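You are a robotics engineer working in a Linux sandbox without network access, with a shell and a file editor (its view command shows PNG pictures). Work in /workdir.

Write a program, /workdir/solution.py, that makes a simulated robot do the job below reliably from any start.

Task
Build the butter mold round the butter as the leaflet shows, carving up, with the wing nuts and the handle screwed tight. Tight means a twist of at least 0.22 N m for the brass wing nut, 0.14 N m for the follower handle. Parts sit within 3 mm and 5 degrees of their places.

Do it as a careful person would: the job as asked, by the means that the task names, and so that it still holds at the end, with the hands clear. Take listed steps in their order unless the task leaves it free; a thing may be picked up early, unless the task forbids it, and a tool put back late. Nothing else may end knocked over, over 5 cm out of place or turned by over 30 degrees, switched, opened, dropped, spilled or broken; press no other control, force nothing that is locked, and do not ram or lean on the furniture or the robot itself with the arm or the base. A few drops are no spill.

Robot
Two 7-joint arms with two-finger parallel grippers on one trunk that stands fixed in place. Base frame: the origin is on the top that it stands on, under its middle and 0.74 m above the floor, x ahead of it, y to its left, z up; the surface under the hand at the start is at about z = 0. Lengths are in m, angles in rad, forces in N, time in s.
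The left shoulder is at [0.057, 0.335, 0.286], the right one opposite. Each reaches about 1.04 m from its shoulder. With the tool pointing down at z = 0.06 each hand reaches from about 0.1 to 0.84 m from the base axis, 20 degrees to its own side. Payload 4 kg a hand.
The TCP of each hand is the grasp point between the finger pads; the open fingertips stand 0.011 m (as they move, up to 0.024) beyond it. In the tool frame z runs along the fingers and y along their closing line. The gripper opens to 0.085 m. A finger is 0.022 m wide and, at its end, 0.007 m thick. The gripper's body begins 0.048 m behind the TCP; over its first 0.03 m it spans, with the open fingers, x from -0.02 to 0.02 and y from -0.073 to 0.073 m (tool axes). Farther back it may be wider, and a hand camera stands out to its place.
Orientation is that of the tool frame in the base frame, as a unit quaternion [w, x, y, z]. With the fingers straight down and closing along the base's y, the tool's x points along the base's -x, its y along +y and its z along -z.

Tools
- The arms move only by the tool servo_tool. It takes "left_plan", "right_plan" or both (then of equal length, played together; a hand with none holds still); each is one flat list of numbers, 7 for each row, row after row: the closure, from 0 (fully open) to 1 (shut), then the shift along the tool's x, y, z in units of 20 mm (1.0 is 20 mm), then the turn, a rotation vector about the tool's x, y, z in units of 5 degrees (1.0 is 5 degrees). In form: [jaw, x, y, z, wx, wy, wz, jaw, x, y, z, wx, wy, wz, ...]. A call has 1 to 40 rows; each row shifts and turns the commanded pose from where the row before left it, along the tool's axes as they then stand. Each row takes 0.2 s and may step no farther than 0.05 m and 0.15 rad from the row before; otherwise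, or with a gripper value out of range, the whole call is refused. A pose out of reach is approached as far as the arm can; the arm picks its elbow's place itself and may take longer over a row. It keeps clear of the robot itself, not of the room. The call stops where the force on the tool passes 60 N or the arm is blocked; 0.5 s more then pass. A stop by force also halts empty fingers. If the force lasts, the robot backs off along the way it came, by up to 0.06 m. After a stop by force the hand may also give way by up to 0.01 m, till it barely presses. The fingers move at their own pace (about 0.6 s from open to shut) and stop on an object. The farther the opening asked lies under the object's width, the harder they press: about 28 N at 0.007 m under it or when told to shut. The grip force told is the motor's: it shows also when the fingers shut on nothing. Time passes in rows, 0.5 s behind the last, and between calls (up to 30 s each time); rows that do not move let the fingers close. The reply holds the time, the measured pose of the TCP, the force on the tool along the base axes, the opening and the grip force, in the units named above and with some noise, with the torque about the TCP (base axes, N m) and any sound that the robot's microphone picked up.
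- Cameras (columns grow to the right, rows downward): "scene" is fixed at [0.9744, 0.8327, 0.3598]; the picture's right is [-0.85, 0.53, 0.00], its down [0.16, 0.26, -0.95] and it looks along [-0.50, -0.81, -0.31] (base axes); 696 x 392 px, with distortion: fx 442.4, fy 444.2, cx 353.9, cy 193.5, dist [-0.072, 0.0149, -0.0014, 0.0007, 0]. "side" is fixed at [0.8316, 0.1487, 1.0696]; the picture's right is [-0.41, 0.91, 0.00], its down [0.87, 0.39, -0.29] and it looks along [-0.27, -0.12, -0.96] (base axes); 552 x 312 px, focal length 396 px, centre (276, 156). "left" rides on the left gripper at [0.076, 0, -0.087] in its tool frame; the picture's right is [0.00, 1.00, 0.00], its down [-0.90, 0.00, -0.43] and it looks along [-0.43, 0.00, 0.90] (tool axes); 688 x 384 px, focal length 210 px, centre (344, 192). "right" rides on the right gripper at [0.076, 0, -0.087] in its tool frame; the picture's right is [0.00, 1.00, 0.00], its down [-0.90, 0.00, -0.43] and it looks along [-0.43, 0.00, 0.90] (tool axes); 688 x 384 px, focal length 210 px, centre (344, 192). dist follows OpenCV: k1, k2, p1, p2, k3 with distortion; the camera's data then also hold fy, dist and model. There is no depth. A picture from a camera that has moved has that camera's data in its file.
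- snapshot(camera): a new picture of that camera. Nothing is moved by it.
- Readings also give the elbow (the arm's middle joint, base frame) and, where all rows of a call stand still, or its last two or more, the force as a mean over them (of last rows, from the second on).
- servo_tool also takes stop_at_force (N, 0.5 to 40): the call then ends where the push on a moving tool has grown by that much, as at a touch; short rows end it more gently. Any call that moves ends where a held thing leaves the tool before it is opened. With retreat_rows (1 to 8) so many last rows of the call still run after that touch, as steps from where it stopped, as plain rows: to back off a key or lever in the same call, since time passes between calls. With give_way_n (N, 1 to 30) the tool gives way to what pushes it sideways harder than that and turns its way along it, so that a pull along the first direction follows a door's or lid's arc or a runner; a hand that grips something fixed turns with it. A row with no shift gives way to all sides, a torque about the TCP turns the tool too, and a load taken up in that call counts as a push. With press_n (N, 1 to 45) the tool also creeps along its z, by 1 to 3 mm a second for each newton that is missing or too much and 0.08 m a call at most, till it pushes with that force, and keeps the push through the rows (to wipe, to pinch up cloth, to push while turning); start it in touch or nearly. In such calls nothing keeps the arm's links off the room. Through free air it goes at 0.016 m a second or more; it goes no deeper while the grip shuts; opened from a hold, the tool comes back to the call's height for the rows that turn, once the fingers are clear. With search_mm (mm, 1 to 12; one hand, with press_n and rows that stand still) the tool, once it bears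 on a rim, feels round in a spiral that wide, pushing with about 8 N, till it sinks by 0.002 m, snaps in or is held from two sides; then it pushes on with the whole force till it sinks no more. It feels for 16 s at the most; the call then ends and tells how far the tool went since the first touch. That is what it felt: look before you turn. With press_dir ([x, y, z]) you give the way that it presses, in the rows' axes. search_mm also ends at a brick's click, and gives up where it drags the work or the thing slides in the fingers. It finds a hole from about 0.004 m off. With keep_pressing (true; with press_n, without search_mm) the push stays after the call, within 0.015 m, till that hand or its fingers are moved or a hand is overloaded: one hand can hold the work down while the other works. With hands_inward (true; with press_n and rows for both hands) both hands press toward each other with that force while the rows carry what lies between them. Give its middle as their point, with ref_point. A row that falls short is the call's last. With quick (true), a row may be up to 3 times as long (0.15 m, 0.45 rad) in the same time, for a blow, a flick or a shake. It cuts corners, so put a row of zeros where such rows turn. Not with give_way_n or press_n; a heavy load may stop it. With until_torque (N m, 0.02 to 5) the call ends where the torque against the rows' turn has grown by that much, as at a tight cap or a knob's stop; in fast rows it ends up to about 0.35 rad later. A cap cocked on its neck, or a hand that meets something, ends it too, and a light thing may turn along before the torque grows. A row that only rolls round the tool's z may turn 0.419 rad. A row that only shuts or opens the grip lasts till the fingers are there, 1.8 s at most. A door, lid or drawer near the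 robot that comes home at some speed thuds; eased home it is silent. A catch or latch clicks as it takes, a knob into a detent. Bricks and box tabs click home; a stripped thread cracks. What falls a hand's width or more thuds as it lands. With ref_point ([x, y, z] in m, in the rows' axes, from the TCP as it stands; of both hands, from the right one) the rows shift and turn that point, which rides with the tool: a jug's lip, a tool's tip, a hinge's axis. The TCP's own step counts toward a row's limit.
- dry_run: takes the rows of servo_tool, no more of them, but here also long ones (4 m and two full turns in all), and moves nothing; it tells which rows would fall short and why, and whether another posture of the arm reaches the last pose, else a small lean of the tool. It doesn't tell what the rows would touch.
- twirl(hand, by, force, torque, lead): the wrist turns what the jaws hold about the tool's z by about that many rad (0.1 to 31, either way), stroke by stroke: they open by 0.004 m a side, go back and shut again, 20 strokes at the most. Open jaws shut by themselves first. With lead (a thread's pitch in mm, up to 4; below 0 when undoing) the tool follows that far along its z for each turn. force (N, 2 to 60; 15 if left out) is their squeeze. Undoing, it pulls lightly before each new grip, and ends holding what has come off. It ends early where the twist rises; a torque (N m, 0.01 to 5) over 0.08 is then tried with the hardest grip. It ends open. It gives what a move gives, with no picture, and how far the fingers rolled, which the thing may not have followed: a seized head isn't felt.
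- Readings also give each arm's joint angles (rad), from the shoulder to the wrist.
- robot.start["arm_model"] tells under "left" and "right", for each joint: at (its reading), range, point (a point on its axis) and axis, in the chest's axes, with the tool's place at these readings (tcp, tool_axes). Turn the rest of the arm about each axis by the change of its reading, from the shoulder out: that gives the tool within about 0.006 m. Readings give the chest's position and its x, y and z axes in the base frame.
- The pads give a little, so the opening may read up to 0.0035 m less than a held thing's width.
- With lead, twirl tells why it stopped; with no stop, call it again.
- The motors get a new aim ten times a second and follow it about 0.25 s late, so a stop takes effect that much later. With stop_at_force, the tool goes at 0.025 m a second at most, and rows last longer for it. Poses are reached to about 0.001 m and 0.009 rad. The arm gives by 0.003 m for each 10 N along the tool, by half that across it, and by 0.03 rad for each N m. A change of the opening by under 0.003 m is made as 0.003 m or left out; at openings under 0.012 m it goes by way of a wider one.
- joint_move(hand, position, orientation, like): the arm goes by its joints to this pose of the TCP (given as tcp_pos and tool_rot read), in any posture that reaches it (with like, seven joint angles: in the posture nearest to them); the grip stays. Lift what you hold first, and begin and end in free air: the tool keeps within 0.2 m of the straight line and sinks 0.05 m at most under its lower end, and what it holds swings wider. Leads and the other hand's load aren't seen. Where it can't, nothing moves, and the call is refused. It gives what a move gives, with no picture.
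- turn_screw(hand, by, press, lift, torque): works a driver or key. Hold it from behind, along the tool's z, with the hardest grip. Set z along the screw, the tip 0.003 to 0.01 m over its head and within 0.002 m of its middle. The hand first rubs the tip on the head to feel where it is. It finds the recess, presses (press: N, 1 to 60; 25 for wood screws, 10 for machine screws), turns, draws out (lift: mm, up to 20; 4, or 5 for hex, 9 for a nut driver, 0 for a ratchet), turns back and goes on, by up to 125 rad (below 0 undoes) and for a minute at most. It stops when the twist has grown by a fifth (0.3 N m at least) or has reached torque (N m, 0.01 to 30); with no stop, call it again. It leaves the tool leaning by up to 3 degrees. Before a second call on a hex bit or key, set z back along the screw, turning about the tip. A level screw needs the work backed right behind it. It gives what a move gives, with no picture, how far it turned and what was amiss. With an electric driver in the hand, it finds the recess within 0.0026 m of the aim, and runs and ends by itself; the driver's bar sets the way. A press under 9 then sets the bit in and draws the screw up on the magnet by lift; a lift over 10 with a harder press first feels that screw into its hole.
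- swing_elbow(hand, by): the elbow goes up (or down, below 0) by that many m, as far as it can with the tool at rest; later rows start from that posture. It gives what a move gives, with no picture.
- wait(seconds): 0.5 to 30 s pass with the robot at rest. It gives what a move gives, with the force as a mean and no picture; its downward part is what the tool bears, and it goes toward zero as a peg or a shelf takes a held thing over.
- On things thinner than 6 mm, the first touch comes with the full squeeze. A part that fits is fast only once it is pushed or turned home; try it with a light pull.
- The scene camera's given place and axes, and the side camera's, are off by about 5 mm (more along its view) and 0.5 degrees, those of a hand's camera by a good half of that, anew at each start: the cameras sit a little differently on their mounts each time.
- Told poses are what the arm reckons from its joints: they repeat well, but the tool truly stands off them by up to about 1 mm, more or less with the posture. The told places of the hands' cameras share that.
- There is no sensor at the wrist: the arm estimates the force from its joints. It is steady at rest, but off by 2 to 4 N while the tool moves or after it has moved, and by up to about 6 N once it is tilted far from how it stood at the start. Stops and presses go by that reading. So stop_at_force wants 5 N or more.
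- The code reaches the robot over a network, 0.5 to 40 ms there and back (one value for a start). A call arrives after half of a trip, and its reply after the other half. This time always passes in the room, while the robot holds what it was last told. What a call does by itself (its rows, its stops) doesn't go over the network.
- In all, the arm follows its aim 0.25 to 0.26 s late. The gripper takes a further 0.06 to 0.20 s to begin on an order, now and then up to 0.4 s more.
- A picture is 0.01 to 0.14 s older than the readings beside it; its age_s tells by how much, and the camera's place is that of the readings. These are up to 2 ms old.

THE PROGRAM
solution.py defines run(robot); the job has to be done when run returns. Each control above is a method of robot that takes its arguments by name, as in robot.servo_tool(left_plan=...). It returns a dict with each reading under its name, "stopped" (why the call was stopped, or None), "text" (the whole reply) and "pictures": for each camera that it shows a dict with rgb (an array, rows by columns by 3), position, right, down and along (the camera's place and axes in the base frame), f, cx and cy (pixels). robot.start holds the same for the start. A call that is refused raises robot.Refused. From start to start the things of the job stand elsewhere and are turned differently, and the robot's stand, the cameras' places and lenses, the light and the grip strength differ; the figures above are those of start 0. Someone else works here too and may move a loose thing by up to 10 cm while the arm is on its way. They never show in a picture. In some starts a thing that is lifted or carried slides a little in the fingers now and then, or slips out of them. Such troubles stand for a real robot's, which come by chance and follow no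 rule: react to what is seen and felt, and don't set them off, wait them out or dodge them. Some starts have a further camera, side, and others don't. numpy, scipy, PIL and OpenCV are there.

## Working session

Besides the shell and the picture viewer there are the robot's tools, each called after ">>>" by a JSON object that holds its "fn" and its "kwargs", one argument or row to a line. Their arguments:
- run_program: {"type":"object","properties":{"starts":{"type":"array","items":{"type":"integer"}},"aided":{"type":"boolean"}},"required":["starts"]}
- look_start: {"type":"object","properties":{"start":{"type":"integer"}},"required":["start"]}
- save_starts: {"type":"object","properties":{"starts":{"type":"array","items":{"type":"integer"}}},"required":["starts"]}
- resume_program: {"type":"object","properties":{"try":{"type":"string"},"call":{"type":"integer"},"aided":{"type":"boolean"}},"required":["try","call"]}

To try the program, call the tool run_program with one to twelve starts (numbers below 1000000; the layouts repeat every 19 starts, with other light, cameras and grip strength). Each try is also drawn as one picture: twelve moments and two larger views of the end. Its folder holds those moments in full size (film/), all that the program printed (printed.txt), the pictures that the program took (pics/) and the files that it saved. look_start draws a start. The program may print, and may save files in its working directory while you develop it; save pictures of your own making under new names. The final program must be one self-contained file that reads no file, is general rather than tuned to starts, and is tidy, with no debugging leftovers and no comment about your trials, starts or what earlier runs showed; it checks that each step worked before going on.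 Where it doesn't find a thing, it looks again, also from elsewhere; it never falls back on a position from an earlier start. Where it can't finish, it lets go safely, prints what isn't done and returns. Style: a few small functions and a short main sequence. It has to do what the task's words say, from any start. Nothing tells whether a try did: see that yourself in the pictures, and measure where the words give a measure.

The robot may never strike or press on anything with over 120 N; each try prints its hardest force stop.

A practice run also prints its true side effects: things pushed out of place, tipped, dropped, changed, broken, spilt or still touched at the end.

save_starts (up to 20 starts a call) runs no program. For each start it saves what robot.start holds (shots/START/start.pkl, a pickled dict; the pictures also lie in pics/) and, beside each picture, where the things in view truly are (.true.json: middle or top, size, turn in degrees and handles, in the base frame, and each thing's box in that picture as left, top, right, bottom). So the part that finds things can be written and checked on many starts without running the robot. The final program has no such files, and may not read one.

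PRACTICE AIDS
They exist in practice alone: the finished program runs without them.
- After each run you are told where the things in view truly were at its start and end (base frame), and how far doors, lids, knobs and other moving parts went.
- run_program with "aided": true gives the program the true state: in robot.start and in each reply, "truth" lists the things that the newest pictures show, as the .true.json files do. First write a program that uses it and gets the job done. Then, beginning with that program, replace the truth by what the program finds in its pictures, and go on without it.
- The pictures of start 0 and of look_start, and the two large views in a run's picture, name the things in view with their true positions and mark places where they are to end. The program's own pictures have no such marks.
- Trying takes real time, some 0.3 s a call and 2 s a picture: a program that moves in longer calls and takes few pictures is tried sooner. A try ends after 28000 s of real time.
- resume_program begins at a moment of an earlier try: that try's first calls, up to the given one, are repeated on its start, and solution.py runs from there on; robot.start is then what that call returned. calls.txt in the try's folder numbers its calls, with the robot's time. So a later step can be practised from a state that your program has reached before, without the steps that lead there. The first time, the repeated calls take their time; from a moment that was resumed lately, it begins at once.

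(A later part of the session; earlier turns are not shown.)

```bash
cd /workdir && cat src/b_vision.py
```

```text
# ---------------------------------------------------------------- things and the gripper

class Thing:
    def __init__(self, kind, pose):
        self.kind, self.pose, self.score, self.step = kind, pose, 0, None

    @property
    def shape(self):
        return SHAPES[self.kind]

    @property
    def middle(self):
        return apply(self.pose, self.shape.middle)

    @property
    def upright(self):
        return self.pose[2, 2] > .9


def finger_reach(opening):
    """How far the fingertips stand beyond the TCP: they move on an arc as they close."""
    return np.sqrt(57.5 ** 2 - (opening / 2 - 5.65) ** 2) - 33.3


def gripper_pieces(opening):
    """Pads, finger backs, links and palm in the tool frame."""
    pad, tip = opening / 2, finger_reach(opening)
    link = np.vstack([box(-15, 15, pad + 3, pad + 20, tip - 52, tip - 40), box(-20, 20, 5, 62 + pad / 4, -80, -62)])
    back = np.vstack([box(-11, 11, pad + 6, pad + 11, tip - 20, tip - 17), box(-13, 13, pad + 6, pad + 19, tip - 45, tip - 38)])
    return [*mirrored(box(-11, 11, pad, pad + 7, tip - 38, tip), 1), *mirrored(back, 1), *mirrored(link, 1),
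            box(-17, 17, -42, 42, -70, -48), box(-30, 30, -43, 43, -150, -70)]


# ---------------------------------------------------------------- pictures

class View:
    """One picture of a hand camera, with the pose that the tool had."""

    def __init__(self, picture, tool, opening, camera):
        self.picture, self.tool, self.camera = picture, tool, camera
        self.rgb = cv2.GaussianBlur(picture["rgb"].astype(np.float32), (0, 0), .6)
        self.focal = np.array([picture["f"], picture.get("fy", picture["f"])])
        self.centre = np.array([picture["cx"], picture["cy"]]) - .5
        self.clear = self.mask(apply(tool, piece) for piece in gripper_pieces(opening))
        self.clear[:6] = self.clear[-6:] = self.clear[:, :6] = self.clear[:, -6:] = 0

    @property
    def eye(self):
        return self.tool @ self.camera.mount

    def pixels(self, seen):
        """Where points, given in the camera's frame, appear."""
        flat = seen[..., :2] / np.maximum(seen[..., 2:], 5)
        if "dist" in self.picture:
            k1, k2 = self.picture["dist"][:2]
            r2 = np.minimum((flat ** 2).sum(-1, keepdims=True), 4)
            flat = flat * (1 + k1 * r2 + k2 * r2 ** 2)
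        return flat * self.focal + self.centre

    def project(self, points):
        return self.pixels(apply(inv(self.eye), points))

    def mask(self, pieces):
        """Zero where convex pieces cover the picture, one elsewhere."""
        free = np.ones(self.rgb.shape[:2], np.float32)
        for piece in pieces:
            cv2.fillConvexPoly(free, cv2.convexHull(self.project(piece).round().astype(np.int32)), 0)
        return cv2.erode(free, np.ones((5, 5)))

    def free_of(self, things):
        return self.mask(apply(t.pose, piece) for t in things if t.kind != "tray" for piece in t.shape.pieces)


def sample(image, pixels):
    grid = np.float32(pixels).reshape(len(pixels), -1, 2)
    return cv2.remap(image, grid, None, cv2.INTER_LINEAR).reshape(pixels.shape[:-1] + image.shape[2:])


def ramp(value, zero, one):
    return np.clip((value - zero) / (one - zero), 0, 1)


def table_hue(views):
    """The table top's hue, against which the woods and the brass are told apart."""
    top = np.stack(np.meshgrid(np.arange(360, 680, 5.), np.arange(-560, 560, 5.), [0.]), -1)[:, :, 0]
    colours = np.vstack([sample(v.rgb, v.project(top))[sample(v.clear, v.project(top)) > .9] for v in views])
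    hue, saturation, value = cv2.cvtColor(colours[None] / 255, cv2.COLOR_RGB2HSV)[0].T
    return np.median(hue[(saturation > .22) & (value > .25) & (value < .95) & (hue < 60)])


def likeness(kind, rgb, table_hue):
    """How well colours suit a kind of thing, from 0 to 1. Pale things may be burnt out to white."""
    hue, saturation, value = np.moveaxis(cv2.cvtColor(rgb / 255, cv2.COLOR_RGB2HSV), -1, 0)
    if kind in ("plate", "yoke", "handle"):
        return ramp(hue, table_hue - 1.5, table_hue - 4.5) * ramp(saturation, .3, .42) * ramp(value, .12, .2)
    if kind == "wing nut":
        return ramp(hue, table_hue + 4, table_hue + 9) * ramp(hue, 80, 66) * ramp(saturation, .36, .52)
    if kind == "tray":
        return ramp(saturation, .35, .22)
    pale = ramp(hue, table_hue + 2, table_hue + 7) * ramp(hue, 85, 70) * ramp(saturation, .1, .2) * ramp(value, .3, .5)
    return np.maximum(pale, ramp(value, .93, .98))


# ---------------------------------------------------------------- fitting a part's edges

def visible_edges(view, thing, others):
    """The part's edge samples that the picture should show: points, pixels, normals and their stakes in a score."""
    shape, eye = thing.shape, view.eye[:3, 3]
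    local_eye = apply(inv(thing.pose), eye)
    rays = local_eye - shape.points
    front_a, front_b = (rays * shape.face_a).sum(1) > 0, (rays * shape.face_b).sum(1) > 0
    sharp = (shape.face_a * shape.face_b).sum(1) < .3
    outline = front_a != front_b
    index = np.flatnonzero(outline | (front_a & sharp))
    index = index[~shape.hides(local_eye, shape.points[index])]
    points = apply(thing.pose, shape.points[index])
    pixels = view.project(points)
    if not len(index):
        return points, pixels, pixels, index
    along = unit(view.project(points + shape.tangents[index] @ thing.pose[:3, :3].T) - pixels)
    normals = along[:, ::-1] * (1, -1)
    keep = sample(view.clear, pixels) > .99
    for other in others:
        if other is not thing and other.kind != "tray" and apart(other.pose, thing.pose) < 260:
            back = inv(other.pose)
            keep &= ~other.shape.hides(apply(back, eye), apply(back, points))
    offsets = pixels[None] - pixels[:, None]
    across, lengthwise = (abs((offsets * d[:, None]).sum(-1)) for d in (normals, along))
    crowded = (across > .7) & (across < 2.8) & (lengthwise < 2.2) & (outline[index][None] | ~outline[index][:, None])
    keep &= ~crowded.any(1)
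    index = index[keep]
    direction = abs(shape.tangents[index]).argmax(1)
    rarity = np.sqrt(len(index) / 2 / np.maximum(np.bincount(direction)[direction], 8))
    broadside = np.linalg.norm(np.cross(shape.tangents[index], unit(rays[index])), axis=1)
    return points[keep], pixels[keep], normals[keep], np.where(outline[index], 1, .4) * rarity * broadside


def edge_offsets(view, pixels, normals, reach):
    """For each sample: how far along its normal the best edge lies, and that edge's contrast."""
    steps = np.arange(-reach - 2, reach + 2.01, .25)
    along = normals[:, ::-1] * (1, -1)
    line = pixels[:, None] + steps[:, None] * normals[:, None]
    before, on, after = (sample(view.rgb, line + side * along[:, None]) for side in (-1.2, 0, 1.2))
    profile = (before + on + after) / 3
    contrast = np.linalg.norm(profile[:, 8:] - profile[:, :-8], axis=-1)
    slant = np.linalg.norm(after - before, axis=-1)[:, 4:-4]
    steps, rows = steps[4:-4], np.arange(len(pixels))
    peak = (contrast >= np.roll(contrast, 1, 1)) & (contrast > np.roll(contrast, -1, 1)) & (slant < .6 * contrast + 3)
    merit = peak * (abs(steps) <= reach) * np.sqrt(contrast) * np.exp(-.5 * (steps / reach) ** 2)
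    best = np.clip(merit.argmax(1), 2, len(steps) - 3)
    a, b, c = (contrast[rows, best + k] for k in (-2, 0, 2))
    fine = np.clip(.25 * (a - c) / np.minimum(a - 2 * b + c, -1e-6), -.3, .3)
    return steps[best] + fine, b * (merit.max(1) > 0)


def edge_terms(things, views, others, reach):
    """Edge points, their pixel errors, weights, the errors' gradients in the base frame, and their stakes."""
    terms = [(np.zeros((0, 3)), np.zeros(0), np.zeros(0), np.zeros((0, 3)), np.zeros(0))]
    for thing, view in itertools.product(things, views):
        points, pixels, normals, stakes = visible_edges(view, thing, others)
        if len(points):
            offsets, contrast = edge_offsets(view, pixels, normals, reach)
            slopes = np.stack([((view.project(points + step) - pixels) * normals).sum(1) for step in np.eye(3)], 1)
            terms.append((points, offsets, ramp(contrast, 7, 22), slopes, stakes))
    return map(np.concatenate, zip(*terms))


def twist_rows(axes, points, slopes):
    """The errors' gradients by a shift and turn about the given axes."""
    local, slopes = apply(inv(axes), points), slopes @ axes[:3, :3]
    return np.hstack([slopes, np.radians(np.cross(local, slopes))])


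def robust_step(rows, errors, weights, prior, so_far, scale):
    """A weighted least squares step that ignores stray edges and heeds the prior spreads."""
    step = np.zeros(len(prior))
    for softness in (2, 1.4, 1, 1):
        w = weights / (1 + ((errors - rows @ step) / (scale * softness)) ** 2) ** 2 / EDGE_NOISE ** 2
        step = np.linalg.solve((rows.T * w) @ rows + np.diag(prior ** -2.), (rows.T * w) @ errors - so_far * prior ** -2.)
    return step


EDGE_NOISE = 1.2


def shift(things, motion):
    for thing in things:
        thing.pose = motion @ thing.pose


def fit(things, views, others, spread, axes, reaches=(5, 3, 2, 1.5)):
    """Moves things together onto the pictures' edges and returns that motion. The spread is along the given axes."""
    twist, motion = np.zeros(6), np.eye(4)
    for reach in reaches:
        points, errors, weights, slopes, _ = edge_terms(things, views, others, reach)
        rows = twist_rows(axes @ frame(*twist[:3]), points, slopes)
        twist += robust_step(rows, errors, weights, np.array(spread, float), twist, reach / 2.5)
        before, motion = motion, axes @ from_twist(twist) @ inv(axes)
        shift(things, motion @ inv(before))
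    return motion


def agreement(things, views, others):
    """The share of the expected edges that the pictures show; zero if too little is in sight."""
    _, errors, weights, _, stakes = edge_terms(things, views, others, 2)
    return (stakes * weights * ramp(abs(errors), 1.3, .6)).sum() / max(stakes.sum(), 16)


def refit(things, views, others, spread, axes, nudges=(np.eye(4),), margin=.08):
    """Fits things close to where they are thought to be, or from a nudge if that agrees better by a margin."""
    motion = fit(things, views, others, spread, axes, (3, 2, 1.5))
    score = agreement(things, views, others)
    trials = [(max(score, .35) + margin, score, motion)]
    for nudge in nudges:
        start = axes @ nudge @ inv(axes)
        shift(things, start @ inv(motion))
        motion = fit(things, views, others, 6 * np.array(spread), start @ axes) @ start
        score = agreement(things, views, others)
        trials.append((score, score, motion))
    log("      trials", np.array([trial[1] for trial in trials]))
    _, score, best = max(trials, key=lambda trial: trial[0])
    shift(things, best @ inv(motion))
    return score


def calibrate(camera, base, views):
    """Finds the camera's true place on the hand from pictures of the base taken all round."""
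    prior, total = np.array([30, 30, .5, .05, .05, 20, 3, 3, 6, .4, .4, .4]), np.zeros(12)
    base.pose = frame(*base.pose[:2, 3], 0, heading(base.pose[:, 0]))
    axes, base_before, mount_before = frame(*base.middle), base.pose, camera.mount
    for reach in (7, 5, 3, 2, 1.5, 1.5):
        terms = []
        for view in views:
            points, errors, weights, slopes, _ = edge_terms([base], [view], [], reach)
            terms.append((np.hstack([twist_rows(axes, points, slopes), -twist_rows(view.eye, points, slopes)]),
                          errors, weights))
        total += robust_step(*map(np.concatenate, zip(*terms)), prior, total, reach / 2.5)
        base.pose = axes @ from_twist(total[:6]) @ inv(axes) @ base_before
        camera.mount = mount_before @ from_twist(total[6:])


# ---------------------------------------------------------------- searching for a part

# The ways in which each kind may rest: the pose at no turn, and the height at which its outline is sharpest.
RESTS = {
    "base": [(frame(), 30)],
    "tray": [(frame(), 18)],
    "plate": [(frame(z=12), 24), (frame(z=2), 14)],
    "butter": [(frame(z=4), 56)],
    "side board": [(frame(z=4), 88)],
    "end board": [(frame(z=4), 74)],
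    "yoke": [(frame(z=2), 34)],
    "wing nut": [(frame(z=3), 15), (frame(y=10, z=10, roll=90), 11), (frame(y=8, z=16, roll=120), 11)],
    "follower": [(frame(z=12), 28), (frame(z=2), 18)],
    "handle": [(frame(y=26, z=15, roll=85), 18), (frame(z=2), 44)],
}


def edge_directions(image, faint):
    """The cosine and sine of twice the gradient's angle, fading where the edge is faint."""
    gx, gy = (cv2.Sobel(image, -1, *order) / 4 for order in ((1, 0), (0, 1)))
    power = (gx * gx + gy * gy).sum(-1) + faint
    return (gx * gx - gy * gy).sum(-1) / power, 2 * (gx * gy).sum(-1) / power


def plan_picture(kind, views, xs, ys, height, known):
    """The pictures, less the known things, on a level plane: two channels of edge direction and one of colour."""
    grid = np.stack([*np.meshgrid(xs, ys), np.full((len(ys), len(xs)), height)], -1)
    total, count = 0, 0
    for view in views:
        pixels = view.project(grid)
        flat, clear = sample(view.rgb, pixels), sample(view.clear * view.free_of(known), pixels)[..., None]
        total += clear * np.dstack([*edge_directions(flat, 900), likeness(kind, flat, view.camera.table_hue)])
        count += clear
    return cv2.GaussianBlur(np.float32(total / np.maximum(count, 1)), (0, 0), .8)


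def outline_from_above(shape, pose, height):
    """Edge points and their directions near a height, as seen from above."""
    eye = apply(inv(pose), (0, 0, 2000))
    front_a, front_b = ((faces @ unit(eye)) > .05 for faces in (shape.face_a, shape.face_b))
    points, tangents = apply(pose, shape.points), shape.tangents @ pose[:3, :3].T
    keep = (front_a != front_b) & ~shape.hides(eye, shape.points) & (abs(tangents[:, 2]) < .8)
    keep &= abs(points[:, 2] - height) < 10
    return points[keep, :2], np.arctan2(tangents[keep, 1], tangents[keep, 0])


@functools.cache
def template(kind, way, yaw, cell):
    """What plan_picture should look like round the part when it rests in that way."""
    rest, height = RESTS[kind][way]
    shape, pose = SHAPES[kind], frame(yaw=yaw) @ rest
    corners = [apply(pose, piece)[:, :2] / cell for piece in shape.pieces]
    half = int(abs(np.vstack(corners)).max()) + 5
    cos2, sin2, inner = np.zeros((3, 2 * half + 1, 2 * half + 1), np.float32)
    points, directions = outline_from_above(shape, pose, height)
    cols, rows = (points / cell + half).round().astype(int).T
    np.add.at(cos2, (rows, cols), -np.cos(2 * directions) / len(points))
    np.add.at(sin2, (rows, cols), -np.sin(2 * directions) / len(points))
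    for piece in corners:
        cv2.fillConvexPoly(inner, cv2.convexHull(np.int32((piece + half) * 16)), 1, shift=4)
    rim = cv2.dilate(inner, np.ones((7, 7))) - cv2.dilate(inner, np.ones((3, 3)))
    return cos2, sin2, .6 * inner / inner.sum() - .3 * rim / rim.sum()


def candidates(kind, views, area, known, number):
    """The most likely poses of a kind of part within an area (x0, x1, y0, y1)."""
    size = np.linalg.norm(SHAPES[kind].high - SHAPES[kind].low)
    cell = 1.5 * (1 + size // 150)
    xs, ys = (np.arange(low - size / 2, high + size / 2, cell) for low, high in (area[:2], area[2:]))
    inside = ((ys >= area[2]) & (ys <= area[3]))[:, None] & (xs >= area[0]) & (xs <= area[1])
    for way, (rest, height) in enumerate(RESTS[kind]):
        channels = cv2.split(plan_picture(kind, views, xs, ys, height, known))
        one_sided = kind == "side board" or abs(rest[2, 2]) < .9
        best, best_yaw = np.full(inside.shape, -9.), np.zeros(inside.shape)
        for yaw in np.arange(0, 360 if one_sided else 180, min(10, 260 * cell / size)):
            kernels = template(kind, way, yaw, cell)
            score = sum(cv2.filter2D(c, -1, k, borderType=cv2.BORDER_CONSTANT) for c, k in zip(channels, kernels))
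            best_yaw[score > best] = yaw
            best = np.maximum(best, score)
        best[~inside] = -9
        if kind == "wing nut":  # Anything broad of its colour is something else.
            best[cv2.blur(channels[2], (41, 41)) > .3] = -9
        for _ in range(number):
            row, col = np.unravel_index(best.argmax(), best.shape)
            if best[row, col] > .25:
                yield frame(xs[col], ys[row], 0, best_yaw[row, col]) @ rest
            best[max(row - 6, 0):row + 7, max(col - 6, 0):col + 7] = -9


def edge_distances(view, known):
    """For each of twelve directions, how far each pixel is from such an edge that no known thing explains."""
    edges = cv2.Canny(np.uint8(view.rgb), P[0], 2 * P[0]) * np.uint8(view.clear)
    for thing in known:
        for pixel in visible_edges(view, thing, known)[1]:
            cv2.circle(edges, pixel.round().astype(int).tolist(), 2, 0, -1)
    cos2, sin2 = (cv2.GaussianBlur(part, (0, 0), 1) for part in edge_directions(view.rgb, 900))
    directions = np.degrees(np.arctan2(sin2, cos2)) / 2 + 90
    return np.array([cv2.distanceTransform(np.uint8((edges == 0) | (abs(wrap(directions - 15 * k, 180)) > P[1])), cv2.DIST_L2, 3)
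                     for k in range(12)])


def clue_maps(kind, view, distances, blur):
    """The support for an edge of each direction; less in clutter, and where the colour does not suit."""
    near = np.exp(-.5 * (distances / blur) ** 2)
    colour = cv2.GaussianBlur(cv2.dilate(np.float32(likeness(kind, view.rgb, view.camera.table_hue)), np.ones((5, 5))), (0, 0), blur)
    return (near - P[2] * near.mean(0)) * (P[3] + (1 - P[3]) * colour) * view.clear + P[4] * (1 - view.clear)


P = [20, 14, .7, .5, .15, .4]


def clue_scores(shape, turns, middles, views, maps):
    """How well each of many poses puts the shape's edges on the clues."""
    some = np.random.default_rng(0).permutation(len(shape.points))[:60]
    points, tangents, face_a, face_b = (np.float32(a[some].T) for a in (
        shape.points - shape.middle, shape.tangents, shape.face_a, shape.face_b))
    direction = abs(tangents).argmax(0)
    rarity = np.float32(np.bincount(direction)[direction] ** -.5)
    total = 0
    for view, clues in zip(views, maps):
        back = inv(view.eye)
        turn, middle = np.float32(back[:3, :3] @ turns), np.float32(apply(back, middles))[..., None]
        seen, along = turn @ points + middle, turn @ tangents
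        front_a, front_b = ((seen * (turn @ faces)).sum(1) < 0 for faces in (face_a, face_b))
        stakes = ((front_a != front_b) + P[5] * (front_a & front_b)) * rarity
        dx, dy = (along[:, i] * seen[:, 2] - seen[:, i] * along[:, 2] for i in (0, 1))
        cols, rows = np.moveaxis(view.pixels(np.moveaxis(seen, 1, 2)) + .5, -1, 0).astype(int)
        index = np.ravel_multi_index((np.rint(np.arctan2(dy, dx) * 12 / np.pi).astype(int), rows, cols), clues.shape, ("wrap", "clip", "clip"))
        total += (stakes * clues.ravel()[index]).sum(1) / stakes.sum(1).clip(1e-3)
    return total / len(views)


def fittest(scores, turns, middles, number):
    """The best poses, but only one for each place and attitude."""
    order = scores.argsort()[::-1]
    niches = np.hstack([middles // 30, abs(turns[:, :, 0]) // .5, abs(turns[:, 2, 1:]) // .5])[order]
    keep = order[np.sort(np.unique(niches, axis=0, return_index=True)[1])[:number]]
    return turns[keep], middles[keep]


def tumbled(kind, views, point, known, reach=130):
    """Likely poses near a point for a part that may lie or lean in any way: random ones, improved by trial."""
    shape, base, random = SHAPES[kind], known[0], np.random.default_rng(0)
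    corners = box(*np.ravel([shape.low, shape.high], "F")) - shape.middle
    spine = np.array([(x, 0, 0) for x in (-.7, 0, .7)]) * shape.high
    near = [base] + [thing for thing in known[1:] if np.linalg.norm(thing.middle[:2] - point[:2]) < 2 * reach]
    distances = [edge_distances(view, known) for view in views]
    maps = functools.lru_cache(1)(lambda blur: [clue_maps(kind, *pair, blur) for pair in zip(views, distances)])

    def jiggled(turns, spread):
        return Rotation.from_rotvec(random.normal(size=(len(turns), 3)) * spread, degrees=True).as_matrix() @ turns

    def judged(turns, middles, blur, number):
        resting = -(turns[:, 2] @ corners.T).min(1)
        on_mold = (abs(apply(inv(base.pose), middles)) < base.shape.high + 25)[:, :2].all(1)
        middles[:, 2] = np.clip(middles[:, 2], resting, resting + np.where(on_mold, STUD_TOP, 18))
        points = (np.moveaxis(turns @ spine.T, 2, 0) + middles).reshape(-1, 3)
        room = np.min([thing.shape.distance(apply(inv(thing.pose), points)) for thing in near], axis=0)
        free = room.reshape(len(spine), -1).min(0) > -1.5
        turns, middles = turns[free], middles[free]
        return fittest(clue_scores(shape, turns, middles, views, maps(blur)), turns, middles, number)

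    seeds = []
    for lean, top in itertools.product((0, 10, 25, 90), (0, 0, 60, 90, 150, 150, 150)):
        turns = jiggled(Rotation.create_group("O").as_matrix()[random.integers(24, size=25000)], (lean, lean, 0))
        x0, x1, y0, y1 = around(point, reach)
        seeds.append(judged(jiggled(turns, (0, 0, 180)), random.uniform((x0, y0, 0), (x1, y1, top), (25000, 3)), 3.5, 35))
    turns, middles = map(np.concatenate, zip(*seeds))
    for blur, number in [(3.5, 800), (3.5, 600), (3, 500), (2.5, 400), (2, 300), (1.5, 200), (1.5, 100), (1, 50), (1, 25)]:
        sizes = blur * np.tile(np.arange(30) / 20, len(turns))[:, None]
        tried = np.repeat(middles, 30, 0) + sizes * random.normal(size=(len(sizes), 3))
        turns, middles = judged(jiggled(np.repeat(turns, 30, 0), 1.3 * sizes), tried, blur, number)
    return [np.block([[turn, middle[:, None]], [np.eye(4)[3]]]) @ frame(*-shape.middle) for turn, middle in zip(turns, middles)]


def colour_agreement(thing, views):
    """How well the colours just inside the part's upper edges suit it."""
    points = apply(thing.pose, thing.shape.core)
    points = points[points[:, 2] >= np.median(points[:, 2])]
    total = count = 0
    for view in views:
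        pixels = view.project(points)[None]
        clear = sample(view.clear, pixels)
        total += (clear * likeness(thing.kind, sample(view.rgb, pixels), view.camera.table_hue)).sum()
        count += clear.sum()
    return total / max(count, 1)


def overlap(a, b):
    """Whether two things would take up the same room."""
    if "tray" in (a.kind, b.kind):
        return a.kind == b.kind and apart(a.pose, b.pose) < 200
    return any((p.shape.distance(apply(inv(p.pose) @ q.pose, q.shape.core)) < -.5).mean() > .02 for p, q in ((a, b), (b, a)))


def freedom(thing):
    """How far a thing that rests somewhere may be off a first guess."""
    tilt = 8 if not thing.upright or thing.pose[2, 3] > 14.5 else 1.5 if thing.kind == "yoke" else .15
    return np.array([30, 30, 3, tilt, tilt, 20])


def search(kind, views, areas, others, number, guesses=()):
    """Up to that many things of a kind that the pictures show in the areas, the surest first."""
    scored = []
    for pose in itertools.chain(guesses, *(candidates(kind, views, area, others, max(4, number + 2)) for area in areas)):
        for yaw in (0, 180) if kind == "side board" else (0,):
            thing = Thing(kind, pose @ frame(yaw=yaw))
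            fit([thing], views, others, freedom(thing), frame(*thing.middle))
            thing.score = agreement([thing], views, others) * min(1, .3 + colour_agreement(thing, views))
            scored.append(thing)
    found = []
    for thing in sorted(scored, key=lambda thing: -thing.score):
        if thing.score > SURE and len(found) < number and not any(overlap(thing, other) for other in found + others):
            found.append(thing)
            log("found", kind, thing.score, thing.middle, heading(thing.pose[:, 0]), np.degrees(np.arccos(min(1, thing.pose[2, 2]))))
    return found


SURE = .2


# ---------------------------------------------------------------- other things to be read from a picture

def carving_shows(view, plate):
    """Whether the three rosettes on the plate's upper face look darker than the wood beside them."""
    spots = [(x + dx, y, 12) for x in (-23, 0, 23) for dx, y in itertools.product((-4.5, 4.5), (-4.5, 4.5))]
    rosettes, beside = (sample(view.rgb, view.project(apply(plate.pose, np.multiply(spots, (1, stretch, 1))))).sum(-1)
                        for stretch in (1, 3.4))
    log("carving", np.median(rosettes / beside))
    return np.median(rosettes / beside) < .93


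def clutter(view, point, reach):
    """From 0 where a plain surface shows round a point, to 1 where there are edges or it is hidden."""
    steps = np.arange(-reach, reach + 1, 2.)
    pixels = view.project(point + np.stack(np.meshgrid(steps, steps, [0.]), -1)[:, :, 0])
    colours = sample(view.rgb, pixels)
    sharpest = max(np.linalg.norm(np.diff(colours, axis=axis), axis=-1).max() for axis in (0, 1))
    return max(ramp(sharpest, 15, 60), 1 - sample(view.clear, pixels).min())
```

```bash
cd /workdir && cat src/c_arm.py
```

```text
# ---------------------------------------------------------------- arms

DOWN = np.diag([-1., 1, -1, 1])
UPPER_ARM, FOREARM, HAND = 421, 314, 309.5
TOUCH = 6


def tool_at(x, y, z, yaw=0., tilt=0.):
    """A tool pose with the fingers down and the camera toward the yaw's -x; a tilt above zero lowers the camera."""
    return frame(x, y, z, yaw, -tilt) @ DOWN


def tool_numbers(pose):
    return np.r_[pose[:3, 3], Rotation.from_matrix((pose @ DOWN)[:3, :3]).as_euler("ZYX", degrees=True)]


def raised(pose, height):
    return frame(z=height) @ pose


def camera_pose(picture):
    pose = frame(*picture["position"] * 1000)
    pose[:3, :3] = Rotation.from_matrix(np.transpose([picture[axis] for axis in ("right", "down", "along")])).as_matrix()
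    return pose


@functools.cache
def hand_shape(opening):
    """The gripper with its camera and the wrist."""
    camera = apply(frame(76, 0, -87, pitch=-25.5), box(-22, 22, -22, 22, -26, 2))
    return Shape([*gripper_pieces(opening), camera, turned([(47, -105), (47, -300)]), box(0, 75, -45, 45, -190, -150)], spacing=4)


class Arm:
    """One arm with its gripper and camera."""

    def __init__(self, robot, side):
        self.robot, self.side, self.sign = robot, side, 1 if side == "left" else -1
        self.shoulder = np.array([57, 335 * self.sign, 286])
        self.reading = robot.start
        self.aim, self.jaw = self.tool, 0.
        self.mount = self.told_mount = inv(self.tool) @ camera_pose(robot.start["pictures"][side])
        self.table_hue = None
        self.held = self.grip = self.in_hand = self.origin = None

    def call(self, control, **arguments):
        try:
            self.reading = getattr(self.robot, control)(**arguments)
        except self.robot.Refused as refusal:
            raise Trouble(f"a move was refused: {refusal}")

    def read(self, name):
        return np.array(self.reading[f"{self.side}_{name}"], float)

    @property
    def tool(self):
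        pose = frame(*self.read("tcp_pos") * 1000)
        pose[:3, :3] = Rotation.from_quat(np.roll(self.read("tool_rot"), -1)).as_matrix()
        return pose

    @property
    def opening(self):
        return float(self.read("grip_width")) * 1000

    @property
    def gripping(self):
        """Whether the fingers press at about the held part's width."""
        return bool(self.held and self.read("finger_force") > 1.5
                    and max(2, self.grip.width - 5) < self.opening < self.grip.width + 3)

    def outward(self, pose):
        """The direction from the shoulder to a pose."""
        return heading(pose[:3, 3] - self.shoulder)

    def posture(self, pose):
        """The elbow's place and bend, the wrist's bend and the last joint's angle at a tool pose."""
        fingers = pose[:3, 2]
        span = pose[:3, 3] - HAND * fingers - self.shoulder
        across, length = unit(np.cross(span, fingers)), np.linalg.norm(span)
        cosine = min(1, (UPPER_ARM ** 2 + length ** 2 - FOREARM ** 2) / (2 * UPPER_ARM * length))
        upper = UPPER_ARM * (cosine * unit(span) + np.sqrt(1 - cosine ** 2) * np.cross(unit(span), across))
        roll = heading((-across @ pose[:3, 1], -across @ pose[:3, 0]))
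        return self.shoulder + upper, angle_between(upper, span - upper), angle_between(span - upper, fingers), roll

    def strain(self, pose):
        """Zero for an easy posture; one where a joint nears its end or the elbow swings far out or in."""
        elbow, bend, wrist, roll = self.posture(pose)
        return sum(max(0, (value - easy) / (limit - easy)) ** 2 for value, easy, limit in [
            (elbow[1] * self.sign, 540, 640), (elbow[1] * self.sign, 130, 40), (bend, 120, 140), (bend, 35, 15),
            (wrist, 32, 17), (wrist, 100, 115), (abs(roll), 110, 170)])

    def reaches(self, pose):
        """Whether the hand gets over a place with its fingers down."""
        return self.posture(tool_at(*pose[:2, 3], 190))[1] > 25

    def path(self, goals):
        """Poses a row apart through the goals, turning the way that the last joint allows."""
        poses, last, roll = [], self.aim, self.sign * np.degrees(self.read("joint angles")[6])
        for goal in goals:
            start = tool_numbers(last)
            change = tool_numbers(goal) - start
            change[3] = wrap(change[3])
            roll += wrap(self.outward(goal) - self.outward(last)) - change[3]
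            if abs(roll) > 180 and abs(change[3]) > 15:
                change[3], roll = change[3] + roll - wrap(roll), wrap(roll)
            count = int(max(np.linalg.norm(change[:3]) / 40, np.linalg.norm(change[3:]) / 7.5)) + 1
            poses += [frame(*start + change * (i + 1) / count) @ DOWN for i in range(count)]
            last = goal
        return poses

    def rows(self, poses):
        steps = [to_twist(inv(a) @ b) / (20, 20, 20, 5, 5, 5) for a, b in zip([self.aim] + poses, poses)]
        return {f"{self.side}_plan": [float(number) for step in steps for number in (self.jaw, *step)]}

    def play(self, poses, **options):
        """Runs through the poses; false if the arm was stopped on the way."""
        for first in range(0, len(poses), 40):
            part = poses[first:first + 40]
            self.call("servo_tool", **self.rows(part), **options)
            miss = to_twist(inv(part[-1]) @ self.tool)
            if self.reading["stopped"] or np.linalg.norm(miss[:3]) > 8 or np.linalg.norm(miss[3:]) > 3:
                self.aim = self.tool
                return False
            self.aim = part[-1]
        return True

    def move(self, *goals):
        if not self.play(self.path(goals)):
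            raise Trouble(f"the {self.side} arm {self.reading['stopped'] or 'fell short'}")

    def feel_to(self, *goals, force=TOUCH):
        """Moves till it touches something; returns how far above the goal it ended."""
        self.play(self.path(goals), stop_at_force=force)
        return self.tool[2, 3] - goals[-1][2, 3]

    def set_opening(self, opening):
        """The fingers go to this opening with the next move."""
        self.jaw = float(np.clip(1 - opening / 85.3, 0, 1))

    def work_fingers(self, opening):
        self.set_opening(opening)
        self.play([self.aim] * 3)

    def lowest(self, pose):
        """How far the hand, and what it holds, hang below the TCP at a pose."""
        points = np.vstack(hand_shape(0).pieces + ([apply(self.in_hand, self.held.shape.points)] if self.held else []))
        return -(points @ pose[2, :3]).min()

    def travel(self, goal, height):
        """Goes up, over and down, passing with everything above a height."""
        if self.read("joint angles")[1] < -.15:
            self.unwind()
        level = height + max(self.lowest(self.aim), self.lowest(goal))
        over = [raised(pose, max(0, level - pose[2, 3])) for pose in (self.aim, goal)]
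        self.move(*over, goal)

    def unwind(self):
        """High in free air, turns the shoulder back from the mirrored posture, in which its first joint runs out."""
        self.play(self.path([raised(self.aim, max(0, 260 - self.aim[2, 3]))]))
        self.move(tool_at(430, 380 * self.sign, 380, 180))
        log("unwind", self.read("joint angles"))
        self.call("joint_move", hand=self.side, position=self.read("tcp_pos").tolist(),
                  orientation=self.read("tool_rot").tolist(), like=[0, .3, 0, 1.5, 0, 1.3, 0])
        log("unwound", self.read("joint angles"), self.reading["stopped"])
        self.rest()

    def settle(self, goal, point):
        """Comes down on a goal till the point, which rides with the tool, stands true: tiny steps stick."""
        aim = goal
        for _ in range(3):
            self.feel_to(raised(aim, 6), aim)
            miss = to_twist(inv(frame(*point)) @ self.tool @ inv(goal) @ frame(*point))
            if np.linalg.norm(miss[:2]) < .3 and abs(miss[5]) < .2:
                break
            aim = frame(*point) @ frame(*-miss[:2], yaw=-miss[5]) @ inv(frame(*point)) @ aim

    def rest(self):
        """A pause, after which the arm aims at where it is."""
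        self.call("wait", seconds=.5)
        self.aim = self.tool

    def look(self):
        self.rest()
        picture = self.robot.snapshot(camera=self.side)["pictures"][self.side]
        tool = self.tool
        tool[:3, :3] = (camera_pose(picture) @ inv(self.told_mount))[:3, :3]
        self.aim = tool
        if self.held:
            self.held.pose = tool @ self.in_hand
        return View(picture, tool, self.opening, self)

    def facing(self, point, distance, yaw, tilt):
        """The tool pose from which the camera looks straight at a point."""
        eye = tool_at(0, 0, 0, yaw, tilt) @ self.told_mount
        return tool_at(*(point - apply(eye, (0, 0, distance))), yaw, tilt)
```

```bash
cd /workdir && cat src/d_bench.py
```

```text
# ---------------------------------------------------------------- knowing where things are

PARTS = {"plate": 1, "follower": 1, "side board": 2, "end board": 2, "yoke": 2, "handle": 1, "butter": 1, "wing nut": 2}
TABLE = (280, 730, -620, 620)
TRAY_FLOOR, ON_SUPPORTS = 4, 12
IN_PLACE = .45
DRAGS = [frame(x, y) for x, y in [(5, 0), (-5, 0), (0, 3), (0, -3)]]


def around(point, reach):
    return point[0] - reach, point[0] + reach, point[1] - reach, point[1] + reach


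class Bench:
    """The arms, the loose things and the mold as far as it is built."""

    def __init__(self, robot):
        self.arms = [Arm(robot, "left"), Arm(robot, "right")]
        self.loose, self.mold, self.faults, self.failed_grips, self.blanks = [], [], [], [], []
        self.surveys = 0

    @property
    def things(self):
        return self.mold + self.loose

    @property
    def base(self):
        return self.mold[0]

    @property
    def headroom(self):
        """The height above which the hands may travel."""
        return 15 + max([STUD_TOP] + [apply(t.pose, t.shape.points)[:, 2].max() for t in self.mold])

    def built(self, kind):
        return [thing for thing in self.mold if thing.kind == kind]

    def arm_for(self, thing):
        return self.arms[int(thing.middle[1] < self.base.middle[1])]

    def other(self, arm):
        return self.arms[arm is self.arms[0]]

    def floor(self, point):
        """The height of the tray's floor or the table under a point."""
        trays = [thing for thing in self.loose if thing.kind == "tray"]
        return TRAY_FLOOR * any((abs(apply(inv(t.pose), point)) < t.shape.high)[:2].all() for t in trays)

    def clearance(self, shape, pose, ignore):
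        """The gap between a shape at a pose and the table or anything known on it."""
        points = apply(pose, shape.points)
        gaps = [points[:, 2].min()]
        for thing in self.things:
            if thing is not ignore and apart(thing.pose, pose) < 400:
                gaps.append(thing.shape.distance(apply(inv(thing.pose), points)).min())
                gaps.append(shape.distance(apply(inv(pose) @ thing.pose, thing.shape.points)).min())
        return min(gaps)

    def withdraw(self, arm):
        rest = tool_at(480, 450 * arm.sign, 250, 180 - 40 * arm.sign)
        if apart(arm.aim, rest) > 5:
            arm.travel(rest, self.headroom)

    def look_from(self, arm, pose):
        self.withdraw(self.other(arm))
        while self.clearance(hand_shape(85), pose, arm.held) < 25:
            pose = raised(pose, 15)
        arm.travel(pose, self.headroom)
        return arm.look()

    def circle(self, arm, point, distance, turns):
        """Pictures of a point from several sides."""
        middle = arm.outward(frame(*point)) + 180
        return [self.look_from(arm, arm.facing(point, distance, middle + turn, tilt))
                for turn, tilt in zip(turns, itertools.cycle((-20, 8)))]

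    def survey(self):
        """Pictures of the whole table, each time from somewhat other places."""
        dx, dy, yaw = [(0, 0, 180), (30, 70, 215), (10, -50, 145)][self.surveys % 3]
        self.surveys += 1
        views = []
        for arm in self.arms:
            arm.set_opening(85)
            own = [self.look_from(arm, tool_at(x + dx, (y + dy) * arm.sign, 210, yaw, -10))
                   for x, y in [(385, 400), (520, 400), (520, 150), (370, 150)]]
            arm.table_hue = table_hue(own)
            views += own
        return views

    def set_up(self):
        """Finds the base, calibrates both cameras on it, then finds the other things."""
        for _ in range(3):
            with contextlib.suppress(Trouble):
                views = self.survey()
                self.mold = search("base", views, [(330, 700, -250, 250)], [], 1)
                if self.mold and all(self.calibrated(arm) for arm in self.arms[::-1]):
                    return self.take_stock(views)
        raise Trouble("the base is not to be seen")

    def calibrated(self, arm):
        views = self.circle(arm, apply(self.base.pose, (0, 0, 30)), 255, (-125, -45, 45, 125))
        arm.mount = arm.told_mount
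        calibrate(arm, self.base, views)
        log("calibrated", to_twist(inv(arm.told_mount) @ arm.mount), to_twist(self.base.pose), [round(agreement(self.mold, [view], []), 2) for view in views])
        return all(agreement(self.mold, [view], []) > IN_PLACE for view in views)

    def take_stock(self, views):
        """Searches each tray and the table, but not where the leaflet with its drawings stands."""
        self.loose = search("tray", views, [TABLE], self.mold, 5)[:2]
        areas = [around(tray.middle, 140) for tray in self.loose]
        areas.append((min([area[0] - 60 for area in areas], default=TABLE[0]), *TABLE[1:]))
        for limit in (2, np.inf):  # The sure ones claim their room first.
            found = [thing for kind in PARTS if self.missing(kind)
                     for thing in search(kind, views, areas, self.things, self.missing(kind) + 2)]
            for thing in sorted(found, key=self.doubt):
                if self.doubt(thing) < limit and self.missing(thing.kind):
                    self.loose += [] if any(overlap(thing, other) for other in self.things) else [thing]

    def missing(self, kind):
        return PARTS[kind] - sum(thing.kind == kind for thing in self.things)

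    def forget(self, thing):
        """A part is not where it was thought to be, so its kind has to be searched for anew."""
        self.blanks.append(thing.pose)
        self.loose = [other for other in self.loose if other.kind != thing.kind]

    def doubt(self, thing):
        """What lies off the trays, or where a close look has shown nothing, is less likely to be a part."""
        blanks = sum(apart(thing.pose, pose) < 20 for pose in self.blanks)
        return (1 + blanks + (not self.floor(thing.middle))) / thing.score

    def mold_agrees(self, views, nudges=DRAGS):
        """Follows the base, which slides easily, with all that is on it."""
        was = self.base.pose
        shift(self.mold, frame(*was[:2, 3], 0, heading(was[:, 0])) @ inv(was))
        score = refit(self.mold, views, self.things, (2, 2, .3, .02, .02, 2), self.base.pose, nudges)
        log("mold", to_twist(inv(was) @ self.base.pose), score)
        return score > IN_PLACE

    def find_mold(self, arm):
        """Looks for a mold that is no longer where it was."""
        for distance in (330, 400):
            views = self.circle(arm, self.base.middle, distance, (-80, 0, 80))
            moves = [inv(self.base.pose) @ pose for pose in candidates("base", views, around(self.base.middle, 150), [], 6)]
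            if self.mold_agrees(views, [move @ frame(yaw=180 * (move[0, 0] < 0)) for move in moves]):
                return
        raise Trouble("the mold is not to be seen")

    def rest_level(self, thing):
        """Sets a thing's height to that of the surface it rests on, which is known better than it is seen."""
        bottom = apply(thing.pose, thing.shape.points)[:, 2].min()
        level = min((self.floor(thing.middle), ON_SUPPORTS), key=lambda height: abs(height - bottom))
        if abs(level - bottom) < 3.5 and thing.kind != "yoke":
            thing.pose = raised(thing.pose, level - bottom)

    def confirm(self, thing):
        """Looks closely at a loose thing from two sides; false if it is not there."""
        arm = self.arm_for(thing)
        arm.set_opening(85)
        views = self.circle(arm, thing.middle, 130 + .6 * max(thing.shape.high - thing.shape.low), (-55, 55))
        others = [other for other in self.things if other is not thing]
        for found in search(thing.kind, views, [around(thing.middle, 30)], others, 1, [thing.pose]):
            thing.pose = found.pose
            self.rest_level(thing)
            return agreement([thing], views, others) > (.35 if thing.kind == "wing nut" else .5)
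        return False

    def find(self, kind):
        """The nearest loose thing of that kind, upright if there is one."""
        for _ in range(4):
            thing = min((t for t in self.loose if t.kind == kind), default=None,
                        key=lambda t: (self.doubt(t) > 4.5, not t.upright, apart(t.pose, self.base.pose)))
            with contextlib.suppress(Trouble):
                if thing and self.confirm(thing):
                    return thing
            self.blanks += [thing.pose] if thing else []
            views = self.survey()
            if not self.mold_agrees(views):
                self.find_mold(self.arms[0])
            self.take_stock(views)
        raise Trouble(f"no {kind} is to be seen")
```

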